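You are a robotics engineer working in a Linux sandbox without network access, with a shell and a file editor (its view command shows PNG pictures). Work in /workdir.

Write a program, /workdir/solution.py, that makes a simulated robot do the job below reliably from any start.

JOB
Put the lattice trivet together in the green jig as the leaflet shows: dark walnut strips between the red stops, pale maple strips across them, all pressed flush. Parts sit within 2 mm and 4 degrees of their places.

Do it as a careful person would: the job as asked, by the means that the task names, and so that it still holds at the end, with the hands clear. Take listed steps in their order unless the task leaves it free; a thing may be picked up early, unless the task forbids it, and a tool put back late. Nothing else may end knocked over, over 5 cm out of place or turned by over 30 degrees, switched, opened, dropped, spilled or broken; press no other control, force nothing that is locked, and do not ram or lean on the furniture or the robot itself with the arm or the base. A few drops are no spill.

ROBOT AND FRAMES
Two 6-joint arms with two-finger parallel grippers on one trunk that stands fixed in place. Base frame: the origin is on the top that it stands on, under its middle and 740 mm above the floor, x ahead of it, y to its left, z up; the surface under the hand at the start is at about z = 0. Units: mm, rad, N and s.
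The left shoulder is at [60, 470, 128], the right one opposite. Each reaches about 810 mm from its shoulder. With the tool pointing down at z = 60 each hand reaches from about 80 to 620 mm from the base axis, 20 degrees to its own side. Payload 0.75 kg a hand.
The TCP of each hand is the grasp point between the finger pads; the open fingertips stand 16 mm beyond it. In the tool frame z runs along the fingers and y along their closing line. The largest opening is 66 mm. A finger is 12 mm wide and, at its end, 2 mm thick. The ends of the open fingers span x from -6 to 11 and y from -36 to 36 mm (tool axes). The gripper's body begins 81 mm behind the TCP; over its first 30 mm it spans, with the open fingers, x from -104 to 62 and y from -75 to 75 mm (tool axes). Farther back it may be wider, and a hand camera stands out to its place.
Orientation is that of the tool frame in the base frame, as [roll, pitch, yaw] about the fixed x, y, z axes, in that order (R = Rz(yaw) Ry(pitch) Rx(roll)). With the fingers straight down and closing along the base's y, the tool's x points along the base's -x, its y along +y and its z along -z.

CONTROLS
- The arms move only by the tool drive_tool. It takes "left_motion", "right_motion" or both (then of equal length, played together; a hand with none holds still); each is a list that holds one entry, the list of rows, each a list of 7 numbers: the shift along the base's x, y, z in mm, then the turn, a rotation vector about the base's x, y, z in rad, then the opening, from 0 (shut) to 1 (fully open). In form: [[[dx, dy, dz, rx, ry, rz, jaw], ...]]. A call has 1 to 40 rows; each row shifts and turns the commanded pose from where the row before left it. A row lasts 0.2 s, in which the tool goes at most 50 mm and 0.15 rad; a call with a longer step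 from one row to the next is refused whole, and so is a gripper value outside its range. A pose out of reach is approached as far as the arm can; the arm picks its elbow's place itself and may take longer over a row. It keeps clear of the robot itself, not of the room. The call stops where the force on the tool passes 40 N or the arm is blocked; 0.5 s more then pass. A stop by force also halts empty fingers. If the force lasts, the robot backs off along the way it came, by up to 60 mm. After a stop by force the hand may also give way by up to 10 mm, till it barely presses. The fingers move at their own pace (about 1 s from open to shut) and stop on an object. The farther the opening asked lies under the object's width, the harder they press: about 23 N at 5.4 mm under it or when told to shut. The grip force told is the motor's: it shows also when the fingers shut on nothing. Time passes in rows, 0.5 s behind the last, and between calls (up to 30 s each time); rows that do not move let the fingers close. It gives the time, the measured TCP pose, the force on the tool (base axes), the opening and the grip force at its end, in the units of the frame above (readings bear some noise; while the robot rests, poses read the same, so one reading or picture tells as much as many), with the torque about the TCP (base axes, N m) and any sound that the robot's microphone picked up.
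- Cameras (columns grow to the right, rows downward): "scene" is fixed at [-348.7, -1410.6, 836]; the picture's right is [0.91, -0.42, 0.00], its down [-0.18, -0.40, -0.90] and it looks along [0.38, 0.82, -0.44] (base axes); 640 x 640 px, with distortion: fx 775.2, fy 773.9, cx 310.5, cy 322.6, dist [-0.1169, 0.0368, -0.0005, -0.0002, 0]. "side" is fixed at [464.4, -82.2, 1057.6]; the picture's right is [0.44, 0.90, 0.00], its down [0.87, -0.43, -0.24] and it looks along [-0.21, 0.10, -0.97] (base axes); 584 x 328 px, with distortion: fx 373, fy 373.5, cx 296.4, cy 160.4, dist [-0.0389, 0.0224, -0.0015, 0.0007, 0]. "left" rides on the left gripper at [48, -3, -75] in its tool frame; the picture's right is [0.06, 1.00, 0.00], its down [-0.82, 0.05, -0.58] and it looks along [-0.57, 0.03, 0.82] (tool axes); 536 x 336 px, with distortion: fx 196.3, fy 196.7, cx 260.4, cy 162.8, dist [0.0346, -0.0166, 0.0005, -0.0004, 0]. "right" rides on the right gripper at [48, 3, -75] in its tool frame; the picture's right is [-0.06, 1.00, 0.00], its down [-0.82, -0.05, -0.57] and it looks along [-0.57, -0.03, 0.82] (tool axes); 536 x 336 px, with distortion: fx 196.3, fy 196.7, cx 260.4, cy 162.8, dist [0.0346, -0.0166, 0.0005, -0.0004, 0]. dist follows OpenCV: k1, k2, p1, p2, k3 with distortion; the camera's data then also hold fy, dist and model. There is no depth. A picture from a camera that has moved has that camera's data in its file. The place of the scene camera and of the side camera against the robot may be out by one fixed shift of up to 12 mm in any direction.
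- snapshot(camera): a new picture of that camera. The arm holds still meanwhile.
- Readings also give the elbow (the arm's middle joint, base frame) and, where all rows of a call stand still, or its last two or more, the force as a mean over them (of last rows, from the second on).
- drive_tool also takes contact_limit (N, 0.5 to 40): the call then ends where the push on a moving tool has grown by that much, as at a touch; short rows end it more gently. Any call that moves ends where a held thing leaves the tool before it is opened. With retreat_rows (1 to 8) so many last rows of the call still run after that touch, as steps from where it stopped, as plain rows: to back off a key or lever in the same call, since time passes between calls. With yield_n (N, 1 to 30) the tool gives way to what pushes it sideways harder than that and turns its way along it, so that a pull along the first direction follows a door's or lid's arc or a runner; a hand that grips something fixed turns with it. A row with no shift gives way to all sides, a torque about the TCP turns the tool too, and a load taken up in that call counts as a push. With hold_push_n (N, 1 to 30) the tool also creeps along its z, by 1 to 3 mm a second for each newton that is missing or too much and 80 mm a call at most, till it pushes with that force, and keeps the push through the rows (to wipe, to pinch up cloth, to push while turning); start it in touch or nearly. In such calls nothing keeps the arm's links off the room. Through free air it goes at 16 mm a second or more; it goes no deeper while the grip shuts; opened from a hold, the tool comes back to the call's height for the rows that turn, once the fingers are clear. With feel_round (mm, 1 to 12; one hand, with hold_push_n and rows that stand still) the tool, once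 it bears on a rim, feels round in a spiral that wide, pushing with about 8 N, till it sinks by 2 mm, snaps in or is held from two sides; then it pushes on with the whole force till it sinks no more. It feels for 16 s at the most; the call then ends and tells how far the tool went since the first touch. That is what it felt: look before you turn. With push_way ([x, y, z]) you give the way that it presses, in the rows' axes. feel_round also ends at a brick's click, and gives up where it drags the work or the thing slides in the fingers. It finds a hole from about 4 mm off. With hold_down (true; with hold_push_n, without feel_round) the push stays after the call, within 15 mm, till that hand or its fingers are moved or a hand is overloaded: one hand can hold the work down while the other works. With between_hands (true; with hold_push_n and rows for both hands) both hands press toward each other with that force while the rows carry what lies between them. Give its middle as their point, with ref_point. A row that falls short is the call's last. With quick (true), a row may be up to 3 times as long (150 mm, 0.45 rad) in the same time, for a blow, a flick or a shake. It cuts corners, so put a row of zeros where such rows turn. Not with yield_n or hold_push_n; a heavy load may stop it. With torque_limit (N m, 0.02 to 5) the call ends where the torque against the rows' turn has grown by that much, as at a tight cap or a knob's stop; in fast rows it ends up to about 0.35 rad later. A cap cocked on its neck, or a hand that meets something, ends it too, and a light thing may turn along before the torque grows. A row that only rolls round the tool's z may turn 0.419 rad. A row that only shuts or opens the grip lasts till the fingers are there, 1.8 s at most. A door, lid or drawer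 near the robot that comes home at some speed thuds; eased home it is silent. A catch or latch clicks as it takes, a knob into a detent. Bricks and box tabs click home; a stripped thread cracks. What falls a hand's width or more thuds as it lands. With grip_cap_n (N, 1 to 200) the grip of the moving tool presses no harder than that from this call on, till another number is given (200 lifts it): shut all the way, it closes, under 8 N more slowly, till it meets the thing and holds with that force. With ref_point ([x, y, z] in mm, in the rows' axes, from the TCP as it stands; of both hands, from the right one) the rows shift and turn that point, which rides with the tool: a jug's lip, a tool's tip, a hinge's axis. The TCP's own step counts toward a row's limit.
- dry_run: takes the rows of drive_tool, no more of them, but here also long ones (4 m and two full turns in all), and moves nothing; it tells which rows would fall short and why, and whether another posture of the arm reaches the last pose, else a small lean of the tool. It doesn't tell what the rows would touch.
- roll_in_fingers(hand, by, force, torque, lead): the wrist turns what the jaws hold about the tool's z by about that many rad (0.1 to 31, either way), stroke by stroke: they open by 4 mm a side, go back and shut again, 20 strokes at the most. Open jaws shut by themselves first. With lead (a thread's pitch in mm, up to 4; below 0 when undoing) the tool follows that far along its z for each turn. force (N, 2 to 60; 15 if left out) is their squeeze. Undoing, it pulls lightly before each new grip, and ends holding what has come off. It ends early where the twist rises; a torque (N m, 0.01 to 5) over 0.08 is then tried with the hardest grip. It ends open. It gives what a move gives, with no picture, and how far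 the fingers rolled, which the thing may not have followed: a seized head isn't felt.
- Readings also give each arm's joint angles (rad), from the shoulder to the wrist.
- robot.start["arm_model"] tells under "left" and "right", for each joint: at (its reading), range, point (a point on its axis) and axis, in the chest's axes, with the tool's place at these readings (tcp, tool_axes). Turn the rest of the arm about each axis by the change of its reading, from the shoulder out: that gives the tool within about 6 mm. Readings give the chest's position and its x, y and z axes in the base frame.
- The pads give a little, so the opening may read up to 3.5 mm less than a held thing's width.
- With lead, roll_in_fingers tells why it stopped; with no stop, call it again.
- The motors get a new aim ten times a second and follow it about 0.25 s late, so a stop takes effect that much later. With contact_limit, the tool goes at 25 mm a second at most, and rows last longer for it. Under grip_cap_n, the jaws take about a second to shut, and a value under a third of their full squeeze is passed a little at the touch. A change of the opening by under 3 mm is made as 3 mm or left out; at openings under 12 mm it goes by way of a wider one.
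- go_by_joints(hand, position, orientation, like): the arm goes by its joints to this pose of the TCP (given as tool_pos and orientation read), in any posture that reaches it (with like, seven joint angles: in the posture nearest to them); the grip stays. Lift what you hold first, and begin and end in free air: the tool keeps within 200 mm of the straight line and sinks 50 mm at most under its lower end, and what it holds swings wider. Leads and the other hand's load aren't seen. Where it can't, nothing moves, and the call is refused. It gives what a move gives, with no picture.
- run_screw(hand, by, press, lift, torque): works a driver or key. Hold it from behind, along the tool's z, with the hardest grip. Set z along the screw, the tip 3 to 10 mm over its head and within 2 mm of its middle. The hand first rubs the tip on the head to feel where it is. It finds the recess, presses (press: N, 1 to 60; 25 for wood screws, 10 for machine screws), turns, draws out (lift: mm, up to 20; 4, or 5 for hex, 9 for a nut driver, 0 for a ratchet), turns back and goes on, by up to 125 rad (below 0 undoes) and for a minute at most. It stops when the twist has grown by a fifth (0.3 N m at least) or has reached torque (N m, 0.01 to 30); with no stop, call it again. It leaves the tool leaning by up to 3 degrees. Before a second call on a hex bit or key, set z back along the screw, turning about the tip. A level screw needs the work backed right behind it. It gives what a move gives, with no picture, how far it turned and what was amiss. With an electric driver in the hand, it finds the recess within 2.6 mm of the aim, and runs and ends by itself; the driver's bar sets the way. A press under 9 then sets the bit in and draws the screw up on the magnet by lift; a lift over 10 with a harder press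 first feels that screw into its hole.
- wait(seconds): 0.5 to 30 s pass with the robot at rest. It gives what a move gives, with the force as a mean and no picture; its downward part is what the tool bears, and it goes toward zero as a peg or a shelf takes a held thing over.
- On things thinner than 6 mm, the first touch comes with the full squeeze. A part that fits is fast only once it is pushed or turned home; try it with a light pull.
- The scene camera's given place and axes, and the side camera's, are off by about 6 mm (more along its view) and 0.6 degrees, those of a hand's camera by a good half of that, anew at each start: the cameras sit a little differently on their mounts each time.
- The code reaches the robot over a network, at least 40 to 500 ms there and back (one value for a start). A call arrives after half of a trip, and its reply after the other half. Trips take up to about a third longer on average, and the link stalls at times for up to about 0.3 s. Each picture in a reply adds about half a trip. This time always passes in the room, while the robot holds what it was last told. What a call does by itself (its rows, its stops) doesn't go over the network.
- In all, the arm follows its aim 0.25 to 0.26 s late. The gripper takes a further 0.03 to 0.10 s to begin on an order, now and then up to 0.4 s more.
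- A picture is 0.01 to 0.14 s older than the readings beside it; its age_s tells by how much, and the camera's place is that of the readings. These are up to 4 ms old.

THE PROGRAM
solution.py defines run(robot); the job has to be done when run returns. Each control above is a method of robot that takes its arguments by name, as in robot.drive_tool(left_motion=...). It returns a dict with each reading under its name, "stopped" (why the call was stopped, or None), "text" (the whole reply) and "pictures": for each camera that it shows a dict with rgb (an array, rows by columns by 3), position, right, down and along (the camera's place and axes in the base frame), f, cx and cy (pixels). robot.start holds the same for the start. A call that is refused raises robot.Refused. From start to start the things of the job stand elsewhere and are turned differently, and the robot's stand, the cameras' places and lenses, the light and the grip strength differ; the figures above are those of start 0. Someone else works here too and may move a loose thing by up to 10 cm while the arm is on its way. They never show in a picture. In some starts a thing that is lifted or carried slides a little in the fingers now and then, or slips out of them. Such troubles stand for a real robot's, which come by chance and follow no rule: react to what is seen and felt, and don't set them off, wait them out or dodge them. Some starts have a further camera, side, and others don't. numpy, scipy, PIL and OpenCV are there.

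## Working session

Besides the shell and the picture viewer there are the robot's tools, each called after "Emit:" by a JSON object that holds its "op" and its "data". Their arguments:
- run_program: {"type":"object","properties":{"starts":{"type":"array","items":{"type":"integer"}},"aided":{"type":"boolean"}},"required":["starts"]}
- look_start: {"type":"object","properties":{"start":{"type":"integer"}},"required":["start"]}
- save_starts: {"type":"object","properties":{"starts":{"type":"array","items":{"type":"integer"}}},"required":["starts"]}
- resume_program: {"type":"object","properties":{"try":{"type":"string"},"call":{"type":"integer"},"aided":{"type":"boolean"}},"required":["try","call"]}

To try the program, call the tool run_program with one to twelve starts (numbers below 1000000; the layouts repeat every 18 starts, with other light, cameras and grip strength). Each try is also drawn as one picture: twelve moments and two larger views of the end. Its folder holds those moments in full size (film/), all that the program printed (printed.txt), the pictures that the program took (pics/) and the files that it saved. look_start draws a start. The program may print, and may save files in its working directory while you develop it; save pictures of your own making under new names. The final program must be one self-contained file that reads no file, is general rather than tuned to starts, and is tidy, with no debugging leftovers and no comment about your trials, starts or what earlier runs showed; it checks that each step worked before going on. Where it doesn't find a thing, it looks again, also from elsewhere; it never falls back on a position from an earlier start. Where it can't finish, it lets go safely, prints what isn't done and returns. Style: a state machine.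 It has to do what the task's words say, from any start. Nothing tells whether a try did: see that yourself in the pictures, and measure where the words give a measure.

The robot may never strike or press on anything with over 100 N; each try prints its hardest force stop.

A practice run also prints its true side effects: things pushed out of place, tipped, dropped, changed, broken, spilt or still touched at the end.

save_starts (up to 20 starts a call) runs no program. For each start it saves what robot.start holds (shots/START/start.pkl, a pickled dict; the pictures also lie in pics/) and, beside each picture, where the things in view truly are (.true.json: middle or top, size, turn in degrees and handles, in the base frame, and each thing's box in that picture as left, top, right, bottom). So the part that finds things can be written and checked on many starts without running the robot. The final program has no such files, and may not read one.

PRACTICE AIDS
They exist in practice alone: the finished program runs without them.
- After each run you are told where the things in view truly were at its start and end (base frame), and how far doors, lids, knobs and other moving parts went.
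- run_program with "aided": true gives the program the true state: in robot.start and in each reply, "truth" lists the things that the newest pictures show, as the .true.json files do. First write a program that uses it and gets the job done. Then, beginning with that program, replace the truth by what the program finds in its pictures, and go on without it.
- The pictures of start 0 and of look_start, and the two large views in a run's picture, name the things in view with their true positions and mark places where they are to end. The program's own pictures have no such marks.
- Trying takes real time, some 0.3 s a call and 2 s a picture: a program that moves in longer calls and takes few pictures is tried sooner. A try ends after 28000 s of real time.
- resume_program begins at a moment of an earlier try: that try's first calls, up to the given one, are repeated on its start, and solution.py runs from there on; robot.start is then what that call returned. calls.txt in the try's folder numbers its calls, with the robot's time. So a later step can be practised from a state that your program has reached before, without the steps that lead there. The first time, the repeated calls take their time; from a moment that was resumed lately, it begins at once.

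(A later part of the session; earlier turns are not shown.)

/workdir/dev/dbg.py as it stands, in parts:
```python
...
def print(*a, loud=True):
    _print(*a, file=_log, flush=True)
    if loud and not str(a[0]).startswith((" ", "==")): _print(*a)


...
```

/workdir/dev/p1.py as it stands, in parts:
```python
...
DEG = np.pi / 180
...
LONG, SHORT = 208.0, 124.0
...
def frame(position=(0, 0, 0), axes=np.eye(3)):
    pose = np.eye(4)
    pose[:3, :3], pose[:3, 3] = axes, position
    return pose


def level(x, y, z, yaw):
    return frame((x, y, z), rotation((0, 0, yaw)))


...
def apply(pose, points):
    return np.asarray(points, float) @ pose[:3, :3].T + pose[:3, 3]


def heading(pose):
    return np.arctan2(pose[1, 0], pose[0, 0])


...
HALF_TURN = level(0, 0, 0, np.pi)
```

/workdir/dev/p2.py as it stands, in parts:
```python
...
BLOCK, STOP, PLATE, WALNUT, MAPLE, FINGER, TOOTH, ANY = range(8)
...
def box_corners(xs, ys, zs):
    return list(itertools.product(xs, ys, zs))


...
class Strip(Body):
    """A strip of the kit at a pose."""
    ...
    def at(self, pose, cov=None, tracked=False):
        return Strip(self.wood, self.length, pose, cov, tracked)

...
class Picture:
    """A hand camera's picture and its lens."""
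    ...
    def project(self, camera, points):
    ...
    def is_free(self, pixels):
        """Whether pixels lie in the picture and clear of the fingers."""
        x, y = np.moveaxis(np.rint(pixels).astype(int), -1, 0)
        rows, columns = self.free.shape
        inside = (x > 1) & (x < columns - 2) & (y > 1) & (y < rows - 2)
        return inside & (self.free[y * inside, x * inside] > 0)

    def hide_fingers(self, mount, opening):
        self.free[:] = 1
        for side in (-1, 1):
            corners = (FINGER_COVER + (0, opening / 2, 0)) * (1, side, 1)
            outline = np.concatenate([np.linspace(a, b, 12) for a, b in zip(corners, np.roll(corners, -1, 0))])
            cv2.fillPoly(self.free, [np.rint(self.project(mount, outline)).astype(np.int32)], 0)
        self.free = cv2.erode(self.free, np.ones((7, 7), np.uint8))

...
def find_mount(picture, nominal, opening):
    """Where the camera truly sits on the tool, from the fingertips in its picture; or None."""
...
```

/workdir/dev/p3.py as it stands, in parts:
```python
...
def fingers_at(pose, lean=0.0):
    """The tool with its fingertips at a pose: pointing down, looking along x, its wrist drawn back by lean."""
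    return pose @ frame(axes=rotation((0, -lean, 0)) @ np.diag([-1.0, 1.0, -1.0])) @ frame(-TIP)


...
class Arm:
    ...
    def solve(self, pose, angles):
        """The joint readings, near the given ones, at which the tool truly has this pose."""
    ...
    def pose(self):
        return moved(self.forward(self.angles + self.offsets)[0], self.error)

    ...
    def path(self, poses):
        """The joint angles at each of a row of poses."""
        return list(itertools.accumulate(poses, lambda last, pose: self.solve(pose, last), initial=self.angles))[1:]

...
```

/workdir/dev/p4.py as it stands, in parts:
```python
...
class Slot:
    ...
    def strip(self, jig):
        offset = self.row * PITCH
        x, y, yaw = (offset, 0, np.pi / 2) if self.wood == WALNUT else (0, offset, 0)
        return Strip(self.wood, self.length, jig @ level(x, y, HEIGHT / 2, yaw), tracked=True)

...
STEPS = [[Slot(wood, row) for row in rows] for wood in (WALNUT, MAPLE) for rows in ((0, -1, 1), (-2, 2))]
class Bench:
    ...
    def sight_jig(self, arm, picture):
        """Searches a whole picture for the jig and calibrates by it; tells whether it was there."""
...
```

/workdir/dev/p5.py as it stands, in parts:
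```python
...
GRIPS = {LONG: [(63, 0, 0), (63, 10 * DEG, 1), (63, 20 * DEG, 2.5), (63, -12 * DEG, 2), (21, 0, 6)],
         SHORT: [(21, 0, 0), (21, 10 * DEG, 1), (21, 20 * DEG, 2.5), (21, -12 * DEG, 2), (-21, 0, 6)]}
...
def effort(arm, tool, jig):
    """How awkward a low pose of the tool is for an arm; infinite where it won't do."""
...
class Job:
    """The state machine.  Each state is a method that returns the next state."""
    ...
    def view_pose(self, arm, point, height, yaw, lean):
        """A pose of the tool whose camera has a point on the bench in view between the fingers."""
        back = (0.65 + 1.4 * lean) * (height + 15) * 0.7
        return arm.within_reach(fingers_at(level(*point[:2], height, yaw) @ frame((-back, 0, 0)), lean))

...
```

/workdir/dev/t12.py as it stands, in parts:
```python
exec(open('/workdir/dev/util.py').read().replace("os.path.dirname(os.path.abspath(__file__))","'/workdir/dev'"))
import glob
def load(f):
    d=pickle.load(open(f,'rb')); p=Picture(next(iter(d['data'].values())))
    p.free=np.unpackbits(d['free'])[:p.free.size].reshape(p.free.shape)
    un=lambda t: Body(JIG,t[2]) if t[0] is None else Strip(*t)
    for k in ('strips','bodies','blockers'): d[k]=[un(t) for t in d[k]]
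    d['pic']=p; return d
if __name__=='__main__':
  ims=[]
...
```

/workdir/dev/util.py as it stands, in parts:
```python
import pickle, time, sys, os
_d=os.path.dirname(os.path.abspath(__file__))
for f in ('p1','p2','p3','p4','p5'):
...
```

```bash
cd /workdir; python - <<'E'
import cv2,numpy as np,glob
fs=['runs/014_start39/v016spot.jpg','runs/014_start37/v005spot.jpg','runs/014_start37/v074spot.jpg','runs/014_start36/v045grip.jpg']
ims=[cv2.imread(f) for f in fs]
cv2.imwrite('tmp/a.png',np.vstack([np.hstack(ims[:2]),np.hstack(ims[2:])]))
E
sed -n 1,14p runs/014_start37/log.txt | cut -c1-150; grep -n 'truth\|centre' -m3 runs/014_start37/printed.txt; ls runs/014_start37 | grep -v '^[dv][0-9]'
```

```text
== CALIBRATE t=0 pic=0
   calib right True [ 0.4  0.2  0.2 -1.3  0.3 -2.3] [371.1 -20.9  12. ] -0.1
   calib right True [ 0.3  0.4 -0.1 -1.3  0.6 -2.6] [371.3 -21.1  12. ] 0.0
   calib right True [ 0.2  0.4 -0.1 -1.3  0.6 -2.7] [371.4 -21.3  12. ] 0.1
   calib right True [ 0.2  0.3 -0.  -1.3  0.5 -2.7] [371.2 -21.3  12. ] 0.1
      look 5 right [(739, 0.98)] err [ 0.7  0.8 -0.4  0.3  0.2  0. ]
       spot maple 208.0 [ 372.3 -288.9    6.6] 0.3 sup 1.0 176 [1, 1] truth 208.0 [371.0, -288.0, 9.0] 0.0 tilt 0 [0.0, 18.0]
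       spot maple 208.0 [ 360.  -321.4    6.4] 0.3 sup 1.0 176 [1, 1] truth 208.0 [359.0, -321.0, 9.0] 0.0 tilt 0 [0.0, 18.0]
       spot maple 124.0 [ 427.4 -187.6    8.4] -11.2 sup 1.0 108 [1, 1] truth 124.0 [427.0, -186.0, 9.0] -11.0 tilt 0 [0.0, 18.0]
       spot maple 124.0 [ 269.4 -394.1    6.8] 4.6 sup 1.0 108 [1, 1] truth 124.0 [268.0, -394.0, 9.0] 4.0 tilt 0 [0.0, 18.0]
      look 6 right [(493, 0.99)] err [ 0.9  1.1  0.6  0.4  0.  -0.1]
       spot maple 208.0 [ 359.7 -322.2    6.8] 0.4 sup 0.99 171 [1, 1] truth 208.0 [359.0, -321.0, 9.0] 0.0 tilt 0 [0.0, 18.0]
       spot maple 124.0 [ 269.  -395.1    7.8] 4.4 sup 1.0 108 [1, 1] truth 124.0 [268.0, -394.0, 9.0] 4.0 tilt 0 [0.0, 18.0]
       spot maple 208.0 [ 371.9 -289.5    7.4] 0.4 sup 1.0 97 [1, 1] truth 208.0 [371.0, -288.0, 9.0] 0.0 tilt 0 [0.0, 18.0]
calls.txt
film
film.png
log.txt
pics
printed.txt
solution.py
```

View /workdir/tmp/a.png

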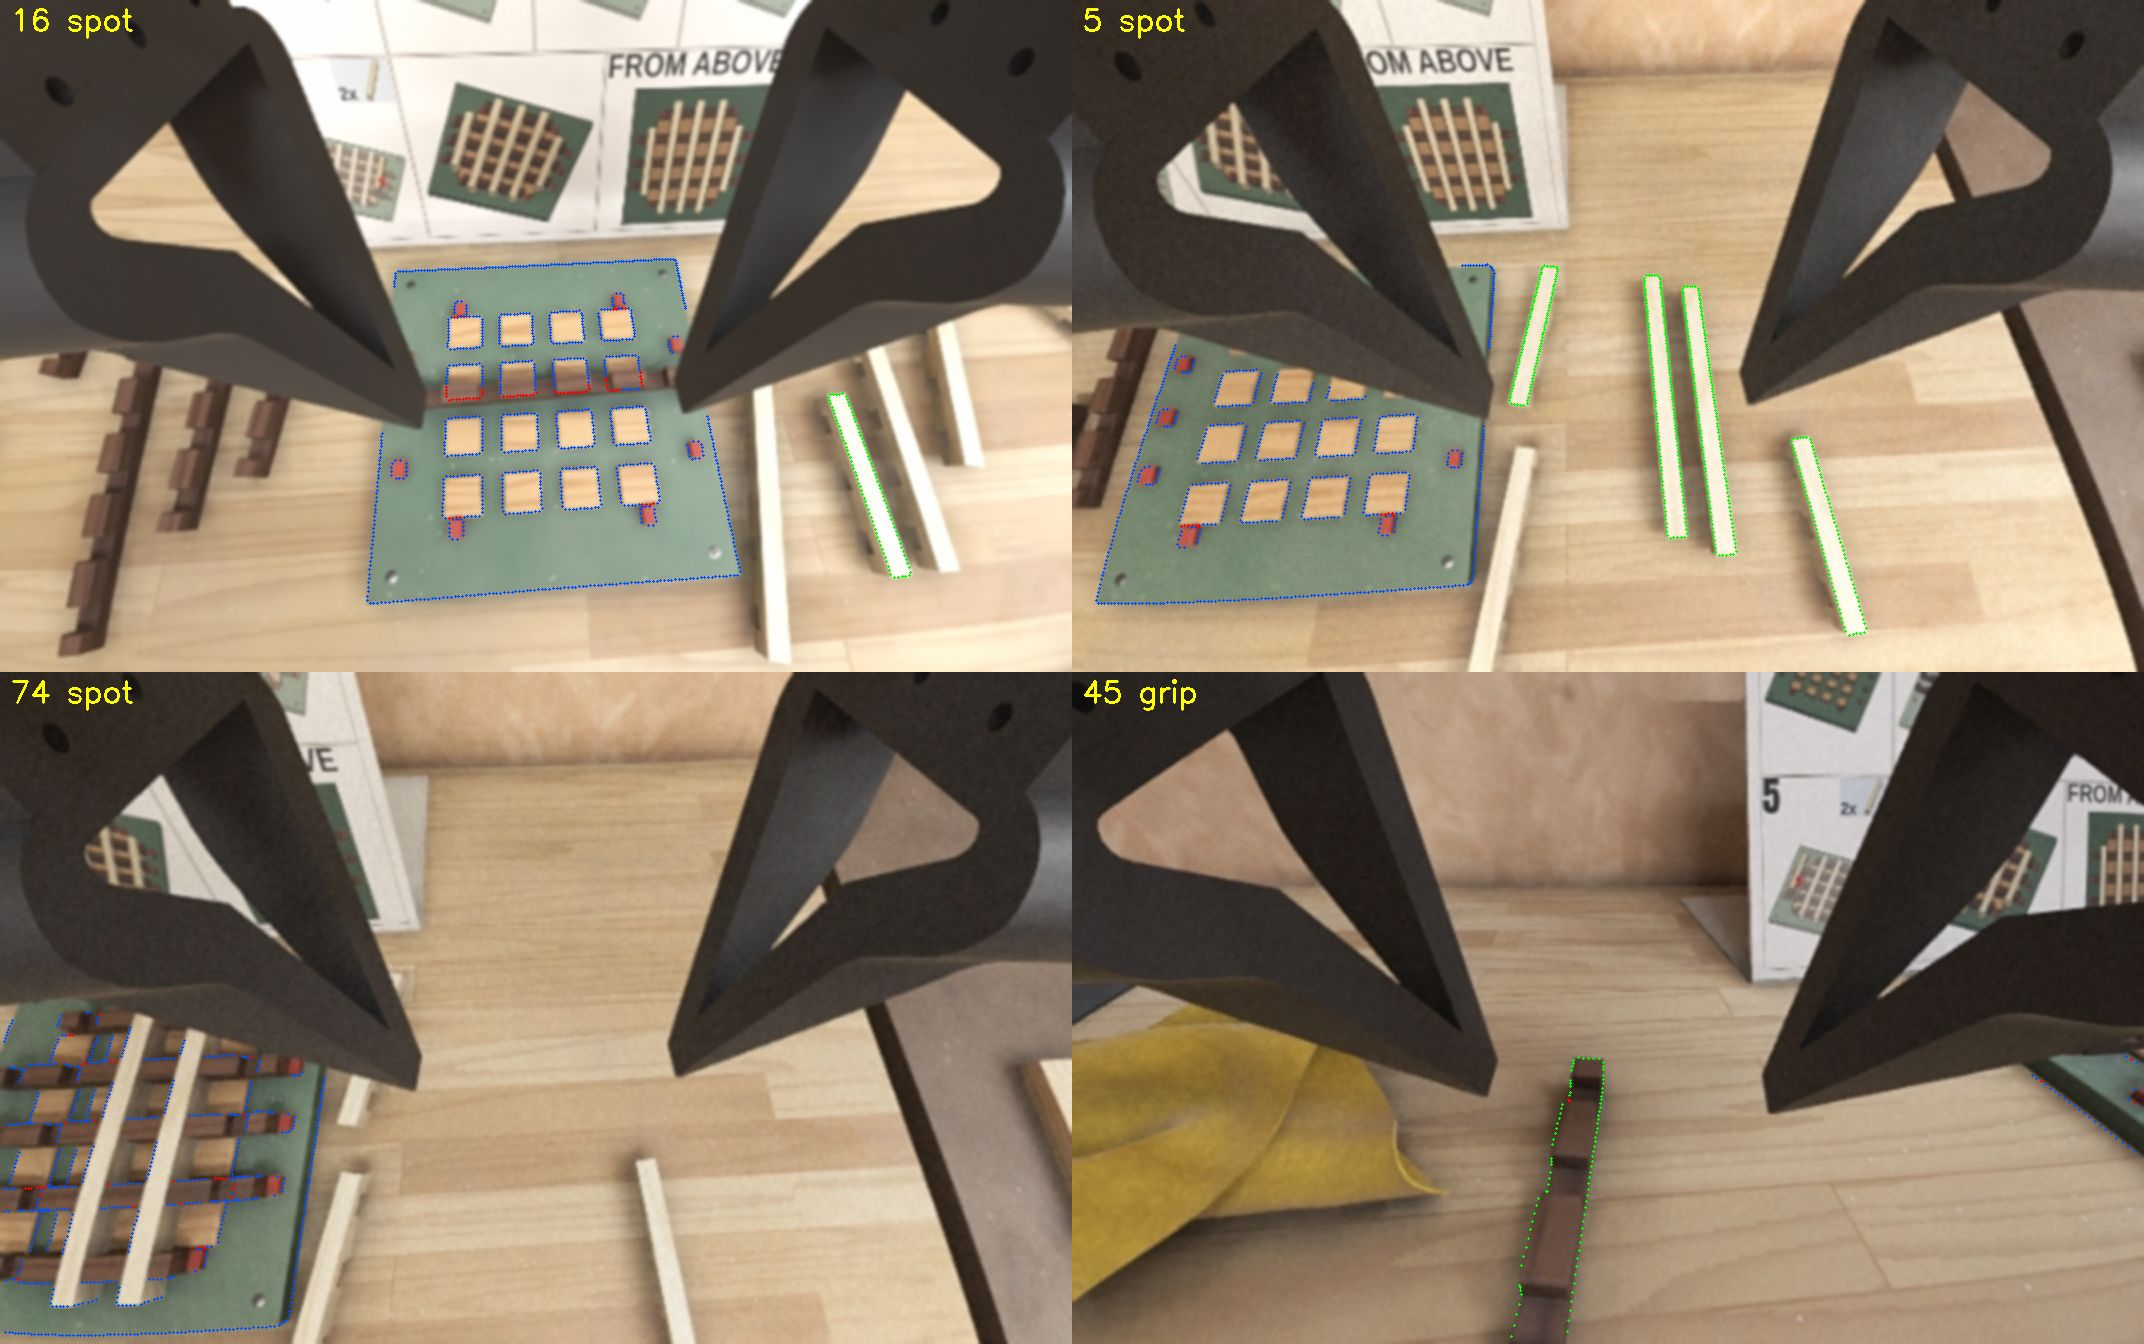

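```bash
cd /workdir/runs; for s in 29 41; do echo --- $s; grep -B1 -E '^   (check)' 014_start$s/log.txt | grep -v '^--' | sed -E 's/.*(sup [0-9.]+ [0-9]+).*truth [0-9.]+ (.*)/\1 \2/' | paste - - | cut -c1-170; done; grep -E '^   inspect' 014_start41/log.txt | cut -c1-120
```

```text
--- 29
sup 0.84 182 [279.0, -70.0, 21.0] 90.0 tilt 0 [12.0, 30.0]	   check 3 [-0.1 -0.3 -2.  -0.1 -0.2  0.2]
sup 0.85 182 [321.0, -70.0, 21.0] 90.0 tilt 0 [12.0, 30.0]	   check 3 [ 0.1  0.1 -2.7  0.  -0.7  1.7]
sup 0.82 178 [363.0, -70.0, 21.0] 90.0 tilt 0 [12.0, 30.0]	   check 3 [ 0.1 -0.2 -1.4  0.1 -0.2  0.6]
sup 0.94 110 [236.0, -70.0, 21.0] -90.0 tilt 0 [12.0, 30.0]	   check 3 [ 0.3 -0.3 -0.3  0.3 -0.4 -1.1]
sup 0.88 108 [405.0, -70.0, 21.0] -90.0 tilt 0 [12.0, 30.0]	   check 3 [-0.8  0.1 -1.7 -0.8 -0.2  0.6]
sup 1.0 105 [320.0, -70.0, 21.0] 0.0 tilt 0 [12.0, 30.0]	   check 4 [ 0.1 -0.2 -1.9  0.1  0.2 -0.5]
sup 1.0 109 [320.0, -112.0, 21.0] -180.0 tilt 0 [12.0, 30.0]	   check 4 [ 0.2  0.1 -1.1  0.2 -0.  -1.1]
sup 1.0 105 [320.0, -28.0, 21.0] -180.0 tilt 0 [12.0, 30.0]	   check 4 [ 0.2 -0.3 -1.7  0.2  0.2 -0.6]
sup 1.0 66 [322.0, -155.0, 21.0] -180.0 tilt 0 [12.0, 30.0]	   check 4 [ 0.4 -0.2  0.2  0.4 -0.4 -0.5]
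sup 1.0 69 [320.0, 14.0, 21.0] 0.0 tilt 0 [12.0, 30.0]	   check 4 [ 0.1 -0.4 -0.4  0.1 -0.4 -0.6]
--- 41
sup 0.94 190 [371.0, 30.0, 21.0] 90.0 tilt 0 [12.0, 30.0]	   check 3 [-0.6 -0.4 -0.8 -0.6 -0.3 -0.5]
sup 0.9 185 [329.0, 30.0, 21.0] -90.0 tilt 0 [12.0, 30.0]	   check 3 [-0.  -0.  -0.9 -0.  -0.4 -0.6]
sup 0.89 182 [413.0, 30.0, 21.0] -90.0 tilt 0 [12.0, 30.0]	   check 3 [-0.  -0.1 -2.6 -0.1 -0.9  1.6]
sup 0.94 110 [286.0, 30.0, 21.0] -91.0 tilt 0 [12.0, 30.0]	   check 3 [-0.1 -0.3 -2.4 -0.2 -1.8 -0.1]
sup 0.88 103 [455.0, 30.0, 21.0] -90.0 tilt 0 [12.0, 30.0]	   check 3 [-0.3 -0.5 -0.8 -0.3 -0.9 -0.9]
sup 1.0 54 [370.0, -12.0, 21.0] 0.0 tilt 0 [12.0, 30.0]	   check 4 [ 0.   0.4  1.  -0.  -0.5 -1.7]
sup 1.0 95 [370.0, 30.0, 21.0] 0.0 tilt 0 [12.0, 30.0]	   check 4 [ 0.2  0.1 -0.4  0.2  0.  -2. ]
sup 1.0 108 [370.0, 72.0, 21.0] -180.0 tilt 0 [12.0, 30.0]	   check 4 [ 0.1 -0.1 -0.9  0.1 -0.2 -0.3]
sup 1.0 71 [370.0, -54.0, 21.0] 0.0 tilt 0 [12.0, 30.0]	   check 4 [ 0.2 -0.5 -1.2  0.1 -0.1 -0.7]
sup 1.0 72 [371.0, 114.0, 21.0] 180.0 tilt 0 [12.0, 30.0]	   check 4 [ 0.1 -0.1  0.3  0.1 -0.1 -0.2]
   inspect long walnut strip in row +0 [ 0.1 -0.6 -1.3  0.1  0.1  0.1]
   inspect long walnut strip in row -1 None
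   inspect long walnut strip in row +1 [ 0.1 -0.5 -1.   0.1  0.   0.6]
   inspect short walnut strip in row -2 [-0.   0.2 -0.3 -0.   0.1 -0.2]
   inspect short walnut strip in row +2 [ 0.1 -0.1 -0.6  0.1 -0.1 -0.6]
   inspect long maple strip in row -1 [ 0.1  0.2  0.9  0.1 -0.3 -0.1]
   inspect long maple strip in row +0 [ 0.2 -0.2  1.3  0.2  0.  -0.3]
   inspect long maple strip in row +1 [ 0.2 -0.2  0.5  0.2  0.2  0.1]
   inspect short maple strip in row -2 [ 0.1  0.4  0.9  0.1 -0.4 -0.1]
   inspect short maple strip in row +2 None
   inspect long walnut strip in row +0 None
   inspect long walnut strip in row -1 [ 0.  -0.   0.5  0.   0.2  0.1]
   inspect long walnut strip in row +1 [ 0.2  0.  -0.5  0.2 -0.5  0.1]
   inspect short walnut strip in row -2 None
   inspect short walnut strip in row +2 None
   inspect long maple strip in row -1 [-0.   0.3 -0.3 -0.1  0.   1. ]
   inspect long maple strip in row +0 [-0.   0.1  0.4 -0.   0.6 -0.1]
   inspect long maple strip in row +1 [-0.   0.   0.6 -0.   0.1  0.1]
   inspect short maple strip in row -2 [-0.1  0.1 -0.7 -0.1  0.1 -0.7]
   inspect short maple strip in row +2 [-0.   0.1  0.7 -0.   0.2  0.5]
   inspect long walnut strip in row +0 [ 0.1 -0.3 -1.5  0.1  0.1 -0.8]
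   inspect long walnut strip in row -1 [ 0.   0.1 -1.5  0.   0.1  0.2]
   inspect long walnut strip in row +1 [ 0.   0.6 -0.4  0.   0.  -0.4]
   inspect short walnut strip in row -2 None
   inspect short walnut strip in row +2 None
   inspect long maple strip in row -1 [-0.  -0.   0.3 -0.  -0.6 -0.2]
   inspect long maple strip in row +0 [-0.  -0.4 -0.5 -0.  -0.5 -0.1]
   inspect long maple strip in row +1 [ 0.  -0.3 -1.  -0.  -0.1  0.5]
   inspect short maple strip in row -2 [-0.1 -0.2  0.3 -0.1 -0.4  0.1]
   inspect short maple strip in row +2 [ 0.1 -0.   0.1  0.1 -0.  -0.6]
```

```bash
cd /workdir/runs; awk '/== SEAT/{n++} n>=6' 014_start41/log.txt | grep -E '^   (down|pushed|level|check|move)|== SEAT' | cut -c1-150 | head -70
```

```text
== SEAT t=295.6 pic=49
   level 14 [ 0.4  0.2 14.3  0.4  1.1 14.3] F [ 0.6 -0.6  2.4]
   level 5 [0.9 0.9 7.6 0.9 1.5 7.6] F [0.7 1.3 5.7]
   pushed [ 0.  -0.6  1.8  0.   0.1 -0.1] F [1.3 0.4 5.1]
   pushed [ 0.  -0.1 -0.6 -0.   1.  -2.5] F [ 0.3 -1.5 11.1]
   pushed [-0.1 -0.1 -0.7 -0.1  0.9 -2.6] F [-1.5 -3.7 16.5]
   down 4 [ 0.1 -0.1 -1.3  0.1  0.2  2. ] F [-1.5 -3.7 16.5]
   check 4 [ 0.   0.4  1.  -0.  -0.5 -1.7]
   move right 5.1 long maple strip in row +0 [ 355.8 -300.5    6.2] -3.5 [378.8  29.6  21. ] -0.0 [-65.8   0.   15.5]
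== SEAT t=332.0 pic=54
   level 14 [ 0.9  1.3 18.2  0.9  2.3 18.7] F [1.4 0.2 2. ]
   pushed [ 0.5 -0.9 11.3  0.5 -0.5 10.4] F [-0.2 -0.9  1.7]
   down 4 [ 0.8 -0.9 10.6  0.8 -0.9  9.8] F [-0.2 -0.9  1.7]
   level 14 [-0.1  0.2 15.3 -0.1  1.3 15.7] F [0.4 0.4 3. ]
   level 5 [0.1 0.6 7.3 0.1 1.6 7.6] F [0.1 0.9 4.4]
   pushed [ 0.1 -0.6  2.5  0.1  0.5  1.9] F [-0.8  2.7  5.2]
   pushed [-0.2 -0.1 -0.3 -0.2  1.4 -1. ] F [-0.6 -1.5  7.1]
   pushed [-0.2 -0.2 -0.3 -0.2  1.7 -0.9] F [ 0.4  0.9 16.3]
   down 4 [ 0.6 -0.2 -0.9  0.6  0.2 -1.2] F [ 0.4  0.9 16.3]
   check 4 [ 0.2  0.1 -0.4  0.2  0.  -2. ]
   move right 7.0 None [ 388.3 -220.6    8. ] -4.0 [218.7 -30.3   9. ] 90.0 [-60.    0.   15.5]
   move left 0.0 long maple strip in row +1 [218.7 -30.3   9. ] -90.0 [378.8  71.6  21. ] -0.0 [-60.    0.   15.5]
== SEAT t=419.4 pic=63
   level 14 [-0.4 -0.1 14.8 -0.4 -0.1 14.9] F [-0.8  1.8  2.6]
   level 5 [-0.  -0.   5.9 -0.  -0.5  5.7] F [ 1.1 -1.5  2.9]
   pushed [-0.1  0.5  1.7 -0.2 -0.   1.3] F [ 2.1 -2.2  5.2]
   pushed [-0.3  0.1 -1.3 -0.3 -0.5 -1.3] F [ 3.1 -4.8 11. ]
   pushed [-0.4  0.1 -1.4 -0.4 -0.5 -1.4] F [ 1.  -1.7 19.8]
   down 4 [-0.  -0.  -0.8 -0.  -0.  -0.9] F [ 1.  -1.7 19.8]
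   check 4 [ 0.1 -0.1 -0.9  0.1 -0.2 -0.3]
   move right 0.7 short maple strip in row -2 [ 371.4 -405.9    7.3] -23.7 [378.7 -54.4  21. ] -0.0 [-18.    0.   15.5]
== SEAT t=460.8 pic=68
   level 14 [ 0.6  0.3 15.6  0.6  0.8 16.1] F [0.6 1.3 2.6]
   level 5 [0.5 0.2 6.6 0.5 0.7 7.3] F [0.9 1.3 3.3]
   pushed [-0.3 -0.5  3.2 -0.4  0.1  3.7] F [0.8 3.3 3.1]
   pushed [-0.5 -0.2 -1.  -0.5  0.2 -0.5] F [ 4.8  5.6 10.5]
   pushed [-0.4 -0.2 -1.2 -0.5  0.2 -0.5] F [ 2.6  2.4 17.6]
   down 4 [ 0.2 -0.4 -0.6  0.2 -0.1 -0.4] F [ 2.6  2.4 17.6]
   check 4 [ 0.2 -0.5 -1.2  0.1 -0.1 -0.7]
   move right 8.0 None [ 463.3 -179.8    8. ] -0.0 [218.7 -30.3   9. ] 90.0 [-20.9   0.   15.8]
   move left 0.0 short maple strip in row +2 [218.7 -30.3   9. ] -90.0 [378.8 113.6  21. ] -0.0 [-18.    0.   15.5]
== SEAT t=534.9 pic=75
   level 14 [ 0.1 -1.  14.5  0.1 -1.  14.6] F [ 0.7 -1.1  2.9]
   level 5 [ 0.2 -0.5  4.9  0.2 -0.7  4.6] F [ 0.8 -1.   2.3]
   pushed [-0.5  0.5  0.4 -0.5  0.3 -0.3] F [ 0.8 -0.1  3.4]
   pushed [-0.6  0.9 -0.5 -0.6  0.7 -1.2] F [ 2.4 -2.6 15.1]
   pushed [-0.6  1.  -0.6 -0.6  0.8 -1.3] F [-1.5  3.  18.2]
   down 4 [-0.1  0.3 -0.5 -0.1  0.  -0.1] F [-1.5  3.  18.2]
   check 4 [ 0.1 -0.1  0.3  0.1 -0.1 -0.2]
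```

```bash
cd /workdir/runs; for s in 20 29 36 37 39 41; do echo --- $s; awk '/== SEAT/{f=1} f&&/inhand/{print; f=0}' 014_start$s/log.txt | cut -c10-60 | paste - - -; done; cat 014_start39/calls.txt | sed -n 60,75p | cut -c1-200; cat 014_start39/printed.txt | tail -12 | cut -c1-300
```

```text
--- 20
 [-0.4 -0.6  0.2  0.3  0.2  0.5]	 [ 0.2 -0.3  2.  -0.1  2.3  0.3]	 [ 0.5  0.2 -0.7 -0.2 -0.1 -0.1]
--- 29
 [ 0.9 -0.4  0.7 -0.1  0.   0.4]	 [ 0.3  0.2 -1.5 -0.4 -0.3 -0.1]	 [ 0.1  0.4  0.4 -0.3 -0.1 -0.3]
 [ 0.1  0.  -0.4 -0.1  0.1  0.1]	 [ 0.2 -0.1 -0.8 -0.1  0.8  0.1]	 [ 0.6  0.  -0.8 -1.  -0.4 -0. ]
 [ 0.5 -0.  -0.2 -1.2 -0.2  0.1]	 [-0.1 -0.1 -1.4 -0.6 -0.2  0.1]	 [ 2.3  0.3 -5.1 -1.3 -2.1 -0.4]
 [-1.   0.  -2.5 -0.5  0.1 -0.1]		
--- 36
 [ 0.8 -0.6 -1.6  0.4 -0.1  0.3]	 [ 0.2 -1.   0.1  0.2 -0.2  0.7]	 [ 0.2 -0.7 -0.3  0.3 -0.3  0.4]
 [-0.7 -0.2 -0.5  0.1 -0.2  0.3]		
--- 37
 [ 1.1 -0.1  1.6 -0.3 -0.   0.1]	 [-0.1 -0.2 -1.8 -0.7 -0.   0.3]	 [ 0.7 -0.4 -0.3  0.3 -0.1  0.3]
 [ 1.7 -0.2 -0.5 -0.3  0.4  0.6]	 [ 2.2  0.2  1.2  0.2 -0.  -0.5]	 [-1.7 -0.1 -1.1 -0.6 -0.6  0.1]
 [ 0.4  0.1 -1.  -0.8 -0.4 -0. ]		
--- 39
 [-1.4 -0.5 -0.2  0.3 -1.3  0.4]	 [-0.6 -0.   1.1  0.4 -0.2 -0.1]	 [ 0.9  0.1  0.3 -0.3 -0.5  0.1]
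 [ 0.2 -0.3 -1.4  0.6 -0.5  0.2]	 [ 0.  -0.3  0.1  0.6 -0.   0.2]	 [ 0.   0.2 -0.8  0.  -0.9 -0.1]
--- 41
 [ 3.2  0.1  5.8  0.4  0.5 -0.2]	 [-0.1  0.1 -0.1 -0.5 -0.2 -0.2]	 [-0.9 -0.2 -1.8 -0.3 -0.6  0.2]
 [ 0.3  0.3  0.8 -0.2  0.3 -0.9]	 [ 0.3 -0.3  0.   0.3 -0.   0.5]	 [-0.4  0.2 -0.7 -0.7 -0.5 -0.1]
 [ 0.8 -0.1 -0.3 -0.1  0.3  0.1]	 [ 1.1 -0.4 -0.   1.   0.2  0.2]	 [ 0.6 -0.2  0.6 -0.3 -0.   0.5]
 [-0.2 -0.1 -2.1  1.1 -0.6 -0.4]		
60 119.7 s drive_tool
61 121.0 s drive_tool
62 121.1 s snapshot
63 123.5 s drive_tool
64 125.0 s drive_tool
65 126.3 s drive_tool
66 126.5 s snapshot
67 127.8 s drive_tool
68 128.9 s drive_tool
69 131.1 s drive_tool
70 131.2 s snapshot
71 131.8 s dry_run
72 133.1 s drive_tool
73 138.6 s drive_tool
74 138.8 s snapshot
75 140.5 s drive_tool
Going on with the strip.
SEAT: stopped in row 7 (right hand): the force on the tool passed its limit at 40 N (the readings are from after the stop); the commanded pose is now the measured one
Going on with the strip.
SEAT: stopped in row 7 (right hand): the force on the tool passed its limit at 44 N (the readings are from after the stop); the commanded pose is now the measured one
Going on with the strip.
A strip is missing; searching the bench.
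A strip is missing; searching the bench.
A strip is missing; searching the bench.
A strip is missing; searching the bench.
A strip is missing; searching the bench.
A strip is missing; searching the bench.
not done
```

```bash
cd /workdir; ls shots/3 shots/3/pics | head -30; python - <<'E'
import json,glob
import numpy as np
for s in range(18):
    ts={}
    for f in glob.glob(f'shots/{s}/pics/*.true.json'):
        d=json.load(open(f)); d=d if isinstance(d,list) else d.get('things',d)
        for t in d: ts[(t['name'],tuple(t.get('centre',t.get('top',[0]))))]=t
    j=[t for t in ts.values() if 'jig' in t['name']]
    out=[]
    for t in ts.values():
        if 'strip' in t['name']:
            c=t['centre']; out.append((t['name'].split()[1][0]+t['name'][0], int(c[0]),int(c[1]),int(t['yaw'])))
    print(s, [(x.get('centre'),x.get('yaw')) for x in j][:1], ' '.join(f'{a}{b},{c},{(d+90)%180-90}' for a,b,c,d in sorted(out,key=lambda o:-o[2])))
E
```

```text
shots/3:
pics
start.pkl

shots/3/pics:
000_left.json
000_left.png
000_left.true.json
000_right.json
000_right.png
000_right.true.json
000_scene.json
000_scene.png
000_scene.true.json
000_side.json
000_side.png
000_side.true.json
0 [] ws354,354,-9 wl351,292,-1 wl330,232,5 ws324,174,-3 wl330,139,0 ml328,-174,1 ms250,-223,0 ml368,-265,5 ml314,-329,2 ms253,-429,-51
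1 [] ws428,343,11 wl338,289,-2 wl402,230,2 ws324,179,-2 wl412,144,1 ml231,-164,-10 ms427,-186,-11 ml371,-288,0 ml359,-321,0 ms268,-394,4
2 [] ws304,324,11 wl226,282,-1 wl276,240,-5 ws212,198,1 wl188,138,10 ml143,-183,-10 ms175,-237,-6 ml267,-279,0 ml208,-340,1 ms340,-470,60
3 [] ws478,258,-1 wl333,191,3 wl403,137,-1 ws393,89,-6 wl366,39,0 ml301,-275,-11 ms302,-347,2 ml344,-386,-2 ml407,-451,-12 ms417,-584,37
4 [] ws245,170,-3 wl359,131,0 wl352,98,-2 ws392,34,0 wl321,-7,6 ml308,-328,-11 ms392,-384,-5 ml394,-433,1 ml391,-493,13 ms363,-616,-5
5 [] ws433,434,10 wl428,348,0 wl360,293,1 ws334,257,-4 wl384,206,-3 ml367,-134,0 ms457,-181,0 ml381,-220,-4 ml348,-301,-4 ms363,-406,-24
6 [] ws296,286,-13 wl296,226,0 wl313,190,-4 ws236,135,10 wl260,89,-3 ml237,-245,0 ms250,-281,-1 ml242,-330,-6 ml255,-379,-2 ms317,-426,14
7 [] ws278,398,-17 wl360,341,2 wl321,298,-1 ws322,261,-1 wl358,200,-4 ml330,-136,3 ms284,-185,4 ml371,-235,2 ml359,-271,0 ms385,-364,60
8 [] ws442,417,25 wl416,335,1 wl278,284,2 ws357,246,-2 wl363,203,-4 ml341,-127,0 ms382,-172,9 ml357,-225,2 ml359,-263,2 ms350,-337,-27
9 [] ws425,294,16 wl345,243,0 wl290,196,-3 ws335,145,2 wl359,95,-7 ml271,-217,0 ms349,-274,-1 ml342,-317,-3 ml257,-397,-4 ms354,-471,13
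10 [] ws276,259,13 wl331,174,-1 wl269,130,1 ws207,89,6 wl284,46,-4 ml274,-283,-8 ms286,-339,-3 ml223,-377,2 ml317,-419,-1 ms301,-487,-33
11 [] ws391,315,17 wl363,234,-3 wl286,191,-2 ws296,146,4 wl298,96,7 ml321,-236,0 ms228,-277,5 ml212,-336,1 ml268,-405,-17 ms408,-511,-28
12 [] ws399,295,-12 wl302,238,4 wl233,199,0 ws305,132,-4 wl315,89,-2 ml327,-241,6 ms300,-281,-1 ml348,-316,0 ml267,-374,-8 ms353,-464,-42
13 [] ws230,362,32 wl368,283,5 wl265,232,-4 ws300,191,-1 wl338,143,-8 ml316,-188,5 ms331,-235,3 ml311,-278,-5 ml302,-333,2 ms315,-381,-15
14 [] ws251,300,-18 wl289,221,0 wl342,181,-3 ws222,137,-8 wl195,92,2 ml311,-228,0 ms317,-300,3 ml232,-335,-1 ml327,-403,-2 ms231,-520,77
15 [] ws300,295,32 wl219,229,2 wl234,191,0 ws278,126,2 wl189,81,5 ml206,-222,-2 ms326,-268,7 ml175,-317,-2 ml260,-355,0 ms246,-446,66
16 [] ws284,255,15 wl355,185,-3 wl380,133,3 ws292,87,2 wl317,37,8 ml348,-288,1 ms303,-336,-2 ml475,-381,2 ml348,-434,11 ms486,-545,7
17 [] ws173,376,7 wl242,275,-6 wl261,229,-3 ws250,191,-1 wl290,150,-5 ml249,-184,5 ms224,-226,-1 ml223,-268,-1 ml268,-326,-4 ms295,-433,-55
```

```bash
cd /workdir; ls runs/014_start41/film | head -20; python - <<'E'
import cv2,numpy as np,glob
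a=cv2.imread('shots/0/pics/000_scene.png'); b=cv2.imread('shots/0/pics/000_side.png')
print(a.shape,b.shape)
fs=sorted(glob.glob('runs/014_start41/film/*'))
for f in fs[:1]+fs[-3:]: print(f,cv2.imread(f).shape)
c=cv2.imread(fs[6])
cv2.imwrite('tmp/a.png',cv2.resize(c,None,fx=2,fy=2,interpolation=cv2.INTER_CUBIC))
E
```

```text
00_0s.png
01_30s.png
02_60s.png
03_87s.png
04_112s.png
05_143s.png
06_199s.png
07_245s.png
08_305s.png
09_378s.png
10_496s.png
11_583s.png
(640, 640, 3) (328, 584, 3)
runs/014_start41/film/00_0s.png (400, 640, 3)
runs/014_start41/film/09_378s.png (400, 640, 3)
runs/014_start41/film/10_496s.png (400, 640, 3)
runs/014_start41/film/11_583s.png (400, 640, 3)
```

View /workdir/tmp/a.png

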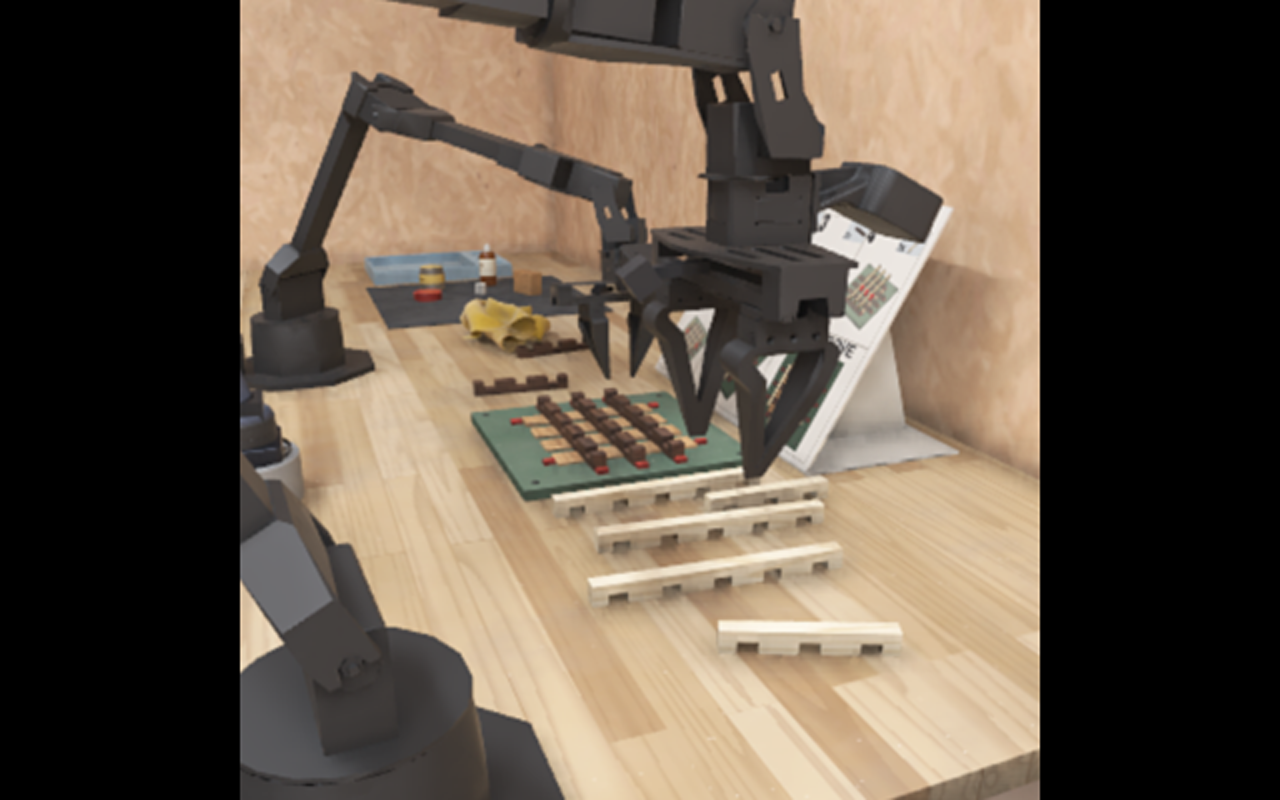

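```bash
cd /workdir; cat > dev/t20.py <<'E'
exec(open('/workdir/dev/util.py').read().replace("os.path.dirname(os.path.abspath(__file__))","'/workdir/dev'"))
import json,glob
class R: pass
def world(s):
    r=R(); r.start=pickle.load(open(f'/workdir/shots/{s}/start.pkl','rb'))
    job=Job(r)
    for arm in job.arms:
        pic=Picture(r.start['pictures'][arm.hand]); arm.mount=find_mount(pic,arm.read_mount,arm.width); pic.hide_fingers(arm.mount,arm.width); arm.pic=pic
        job.bench.sight_jig(arm,pic)
    ts={}
    for f in glob.glob(f'/workdir/shots/{s}/pics/*.true.json'):
        d=json.load(open(f)); d=d if isinstance(d,list) else d.get('things',d)
        for t in d:
            if 'strip' in t['name']: ts[tuple(t['centre'])]=Strip(WALNUT if 'walnut' in t['name'] else MAPLE, LONG if 'long' in t['name'] else SHORT, level(*t['centre'],t['yaw']*DEG))
    return job,list(ts.values())
if __name__=='__main__':
    out={}
    for s in range(18):
        job,strips=world(s); out[s]=job.bench.jig
        print(s,job.bench.jig[:2,3].round(),round(heading(job.bench.jig)/DEG,1),[ (str(sl)[:7]+str(sl)[-2:],round(min([c+effort(a,g@fingers_at(frame((-al,0,-1)),le),job.bench.jig) for a in job.arms for al,le,c in GRIPS[sl.length][:4] for g in (sl.strip(job.bench.jig).pose,sl.strip(job.bench.jig).pose@HALF_TURN)]),1)) for st in STEPS for sl in st if sl.row in (2,1,-2)])
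    pickle.dump(out,open('/workdir/tmp/jigs.pkl','wb'))
E
python dev/t20.py
```

```text
0 [365. -20.] 0.1 [('long wa+1', 1.0), ('short w-2', 0.0), ('short w+2', np.float64(4.0)), ('long ma+1', np.float64(0.3)), ('short m-2', 0.0), ('short m+2', 0.0)]
1 [371. -22.] 0.3 [('long wa+1', 1.0), ('short w-2', 0.0), ('short w+2', np.float64(4.2)), ('long ma+1', np.float64(0.7)), ('short m-2', 0.0), ('short m+2', 0.0)]
2 [270. -25.] 2.4 [('long wa+1', 0.0), ('short w-2', 0.0), ('short w+2', 1.0), ('long ma+1', 0.0), ('short m-2', 0.0), ('short m+2', 0.0)]
3 [ 370. -126.] -0.1 [('long wa+1', 0.0), ('short w-2', 0.0), ('short w+2', np.float64(0.3)), ('long ma+1', 0.0), ('short m-2', 0.0), ('short m+2', np.float64(0.9))]
4 [ 374. -171.] -1.0 [('long wa+1', 0.0), ('short w-2', 0.0), ('short w+2', 0.0), ('long ma+1', 0.0), ('short m-2', 0.0), ('short m+2', 0.0)]
5 [378.  29.] 1.2 [('long wa+1', 1.0), ('short w-2', 0.0), ('short w+2', np.float64(4.0)), ('long ma+1', 0.0), ('short m-2', np.float64(0.5)), ('short m+2', 0.0)]
6 [266. -74.] 0.7 [('long wa+1', 0.0), ('short w-2', 0.0), ('short w+2', 0.0), ('long ma+1', 0.0), ('short m-2', 0.0), ('short m+2', 0.0)]
7 [374.  32.] 0.8 [('long wa+1', np.float64(0.9)), ('short w-2', 0.0), ('short w+2', np.float64(3.7)), ('long ma+1', 0.0), ('short m-2', np.float64(0.4)), ('short m+2', 0.0)]
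8 [371.  31.] -2.2 [('long wa+1', 1.0), ('short w-2', 0.0), ('short w+2', np.float64(4.1)), ('long ma+1', 0.0), ('short m-2', np.float64(0.1)), ('short m+2', 0.0)]
9 [329. -75.] 1.8 [('long wa+1', 0.0), ('short w-2', 0.0), ('short w+2', np.float64(0.9)), ('long ma+1', 0.0), ('short m-2', 0.0), ('short m+2', 1.0)]
10 [ 271. -124.] 3.3 [('long wa+1', 0.0), ('short w-2', 0.0), ('short w+2', 0.0), ('long ma+1', 0.0), ('short m-2', 0.0), ('short m+2', 0.0)]
11 [323. -75.] 1.0 [('long wa+1', 0.0), ('short w-2', 0.0), ('short w+2', np.float64(0.5)), ('long ma+1', 0.0), ('short m-2', 0.0), ('short m+2', 1.0)]
12 [328. -70.] 0.8 [('long wa+1', 0.0), ('short w-2', 0.0), ('short w+2', 1.0), ('long ma+1', 0.0), ('short m-2', 0.0), ('short m+2', 1.0)]
13 [326. -21.] 1.5 [('long wa+1', 0.0), ('short w-2', 0.0), ('short w+2', 2.5), ('long ma+1', 0.0), ('short m-2', 0.0), ('short m+2', 0.0)]
14 [314. -69.] -1.5 [('long wa+1', 0.0), ('short w-2', 0.0), ('short w+2', np.float64(0.1)), ('long ma+1', 0.0), ('short m-2', 0.0), ('short m+2', np.float64(0.5))]
15 [270. -70.] 2.0 [('long wa+1', 0.0), ('short w-2', 0.0), ('short w+2', 0.0), ('long ma+1', 0.0), ('short m-2', 0.0), ('short m+2', 0.0)]
16 [ 373. -120.] -0.9 [('long wa+1', 0.0), ('short w-2', 0.0), ('short w+2', np.float64(0.7)), ('long ma+1', 0.0), ('short m-2', 0.0), ('short m+2', 1.0)]
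17 [271. -18.] -1.7 [('long wa+1', 0.0), ('short w-2', 0.0), ('short w+2', 1.0), ('long ma+1', 0.0), ('short m-2', 0.0), ('short m+2', 0.0)]
```

```bash
cd /workdir; cat > dev/t21.py <<'E'
__name__='x'; exec(open('/workdir/dev/t20.py').read())
W=[world(s) for s in range(18)]
def sees(job,arm,pose,strip):
    cam=pose@arm.mount
    pts=apply(strip.pose,box_corners((-strip.length/2-12,-30,0,30,strip.length/2+12),(-12,12),(-9,9)))
    return arm.pic.is_free(arm.pic.project(cam,pts)).all()
def test(views,jitter=0):
    rng=np.random.default_rng(0); miss=0;n=0; worst=[]; bad=0
    for s,(job,strips) in enumerate(W):
        poses=[]
        for side,arm in ((1,job.arms[0]),(-1,job.arms[1])):
            for x,y,yaw,h,lean in views:
                p=job.view_pose(arm,apply(job.bench.jig,(x,y*side,0)),h,-side*yaw*DEG,lean*DEG)
                try: arm.solve(p,arm.angles)
                except Stopped: bad+=1
                poses.append((arm,p))
        for st in strips:
            for k in range(20 if jitter else 1):
                a=rng.uniform(0,6.28); t=st.at(frame(jitter*np.array([np.cos(a),np.sin(a),0])*rng.uniform(.4,1))@st.pose)
                n+=1
                if not any(sees(job,a,p,t) for a,p in poses): miss+=1; worst.append((s,*(t.pose[:2,3]-job.bench.jig[:2,3]).round().astype(int).tolist()))
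    print(views,'jit',jitter,'miss',miss,'/',n,'bad',bad,worst[:8])
for v in ([(0,230,0,215,-15),(0,380,0,215,-15)],
          [(0,200,90,215,-15),(0,350,90,215,-15)],
          [(-20,190,90,230,-15),(-20,330,90,230,-15)],
          [(-30,180,90,230,-15),(-30,310,90,230,-15),(-30,440,90,230,-15)],
          [(-30,180,90,230,-15),(-30,310,90,230,-15),(-30,440,0,230,-15)],
          [(-30,180,90,230,-15),(-30,310,90,230,-15),(-30,440,0,230,-15),(-120,220,0,230,-15),(0,330,0,230,-15),(-30,480,90,230,-15),(-200,0,45,230,-15)],
          ):
    test(v); test(v,100)
E
python dev/t21.py
```

```text
[(0, 230, 0, 215, -15), (0, 380, 0, 215, -15)] jit 0 miss 37 / 180 bad 0 [(0, -37, -154), (0, -115, -203), (1, -140, -142), (1, 56, -164), (1, -103, -372), (2, -82, 163), (2, -127, -158), (2, -62, -315)]
[(0, 230, 0, 215, -15), (0, 380, 0, 215, -15)] jit 100 miss 1315 / 3600 bad 0 [(0, -72, 116), (0, 1, 71), (0, -101, 107), (0, -128, 133), (0, -19, 122), (0, -9, 126), (0, -42, 108), (0, 12, 104)]
[(0, 200, 90, 215, -15), (0, 350, 90, 215, -15)] jit 0 miss 20 / 180 bad 0 [(0, -112, -409), (1, 57, 365), (1, -140, -142), (1, -103, -372), (2, -127, -158), (3, 108, 384), (4, -22, 269), (4, 17, -322)]
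[(0, 200, 90, 215, -15), (0, 350, 90, 215, -15)] jit 100 miss 520 / 3600 bad 0 [(0, -101, 107), (0, -128, 133), (0, -128, 167), (0, -108, 183), (0, -86, 355), (0, 49, 367), (0, -104, 345), (0, -109, 381)]
[(-20, 190, 90, 230, -15), (-20, 330, 90, 230, -15)] jit 0 miss 15 / 180 bad 0 [(0, -112, -409), (1, -140, -142), (2, 34, 349), (2, 70, -445), (3, 47, -458), (4, 17, -322), (6, 30, 360), (6, 51, -352)]
[(-20, 190, 90, 230, -15), (-20, 330, 90, 230, -15)] jit 100 miss 340 / 3600 bad 0 [(0, -128, 167), (0, -86, 355), (0, -104, 345), (0, -80, 346), (0, 63, 365), (0, 64, 363), (0, 8, -345), (0, 9, -355)]
[(-30, 180, 90, 230, -15), (-30, 310, 90, 230, -15), (-30, 440, 90, 230, -15)] jit 0 miss 6 / 180 bad 0 [(1, -140, -142), (3, 47, -458), (4, 17, -322), (11, -55, -330), (13, -96, 383), (14, -83, -451)]
[(-30, 180, 90, 230, -15), (-30, 310, 90, 230, -15), (-30, 440, 90, 230, -15)] jit 100 miss 176 / 3600 bad 0 [(0, -128, 167), (0, -104, 345), (0, -67, 456), (0, 65, 335), (0, 45, -335), (0, -92, -329), (0, -138, -327), (0, -92, -334)]
[(-30, 180, 90, 230, -15), (-30, 310, 90, 230, -15), (-30, 440, 0, 230, -15)] jit 0 miss 4 / 180 bad 0 [(1, -140, -142), (4, 17, -322), (11, -55, -330), (16, -25, -314)]
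[(-30, 180, 90, 230, -15), (-30, 310, 90, 230, -15), (-30, 440, 0, 230, -15)] jit 100 miss 156 / 3600 bad 0 [(0, -128, 167), (0, -104, 345), (0, 65, 335), (0, 24, 331), (0, -20, -330), (0, 0, -336), (0, 45, -335), (0, -92, -329)]
[(-30, 180, 90, 230, -15), (-30, 310, 90, 230, -15), (-30, 440, 0, 230, -15), (-120, 220, 0, 230, -15), (0, 330, 0, 230, -15), (-30, 480, 90, 230, -15), (-200, 0, 45, 230, -15)] jit 0 miss 0 / 180 bad 0 []
[(-30, 180, 90, 230, -15), (-30, 310, 90, 230, -15), (-30, 440, 0, 230, -15), (-120, 220, 0, 230, -15), (0, 330, 0, 230, -15), (-30, 480, 90, 230, -15), (-200, 0, 45, 230, -15)] jit 100 miss 44 / 3600 bad 0 [(0, -104, 345), (0, -92, -329), (0, -138, -327), (0, -92, -334), (0, -157, -434), (0, -165, -366), (1, -114, 343), (1, -195, -112)]
```

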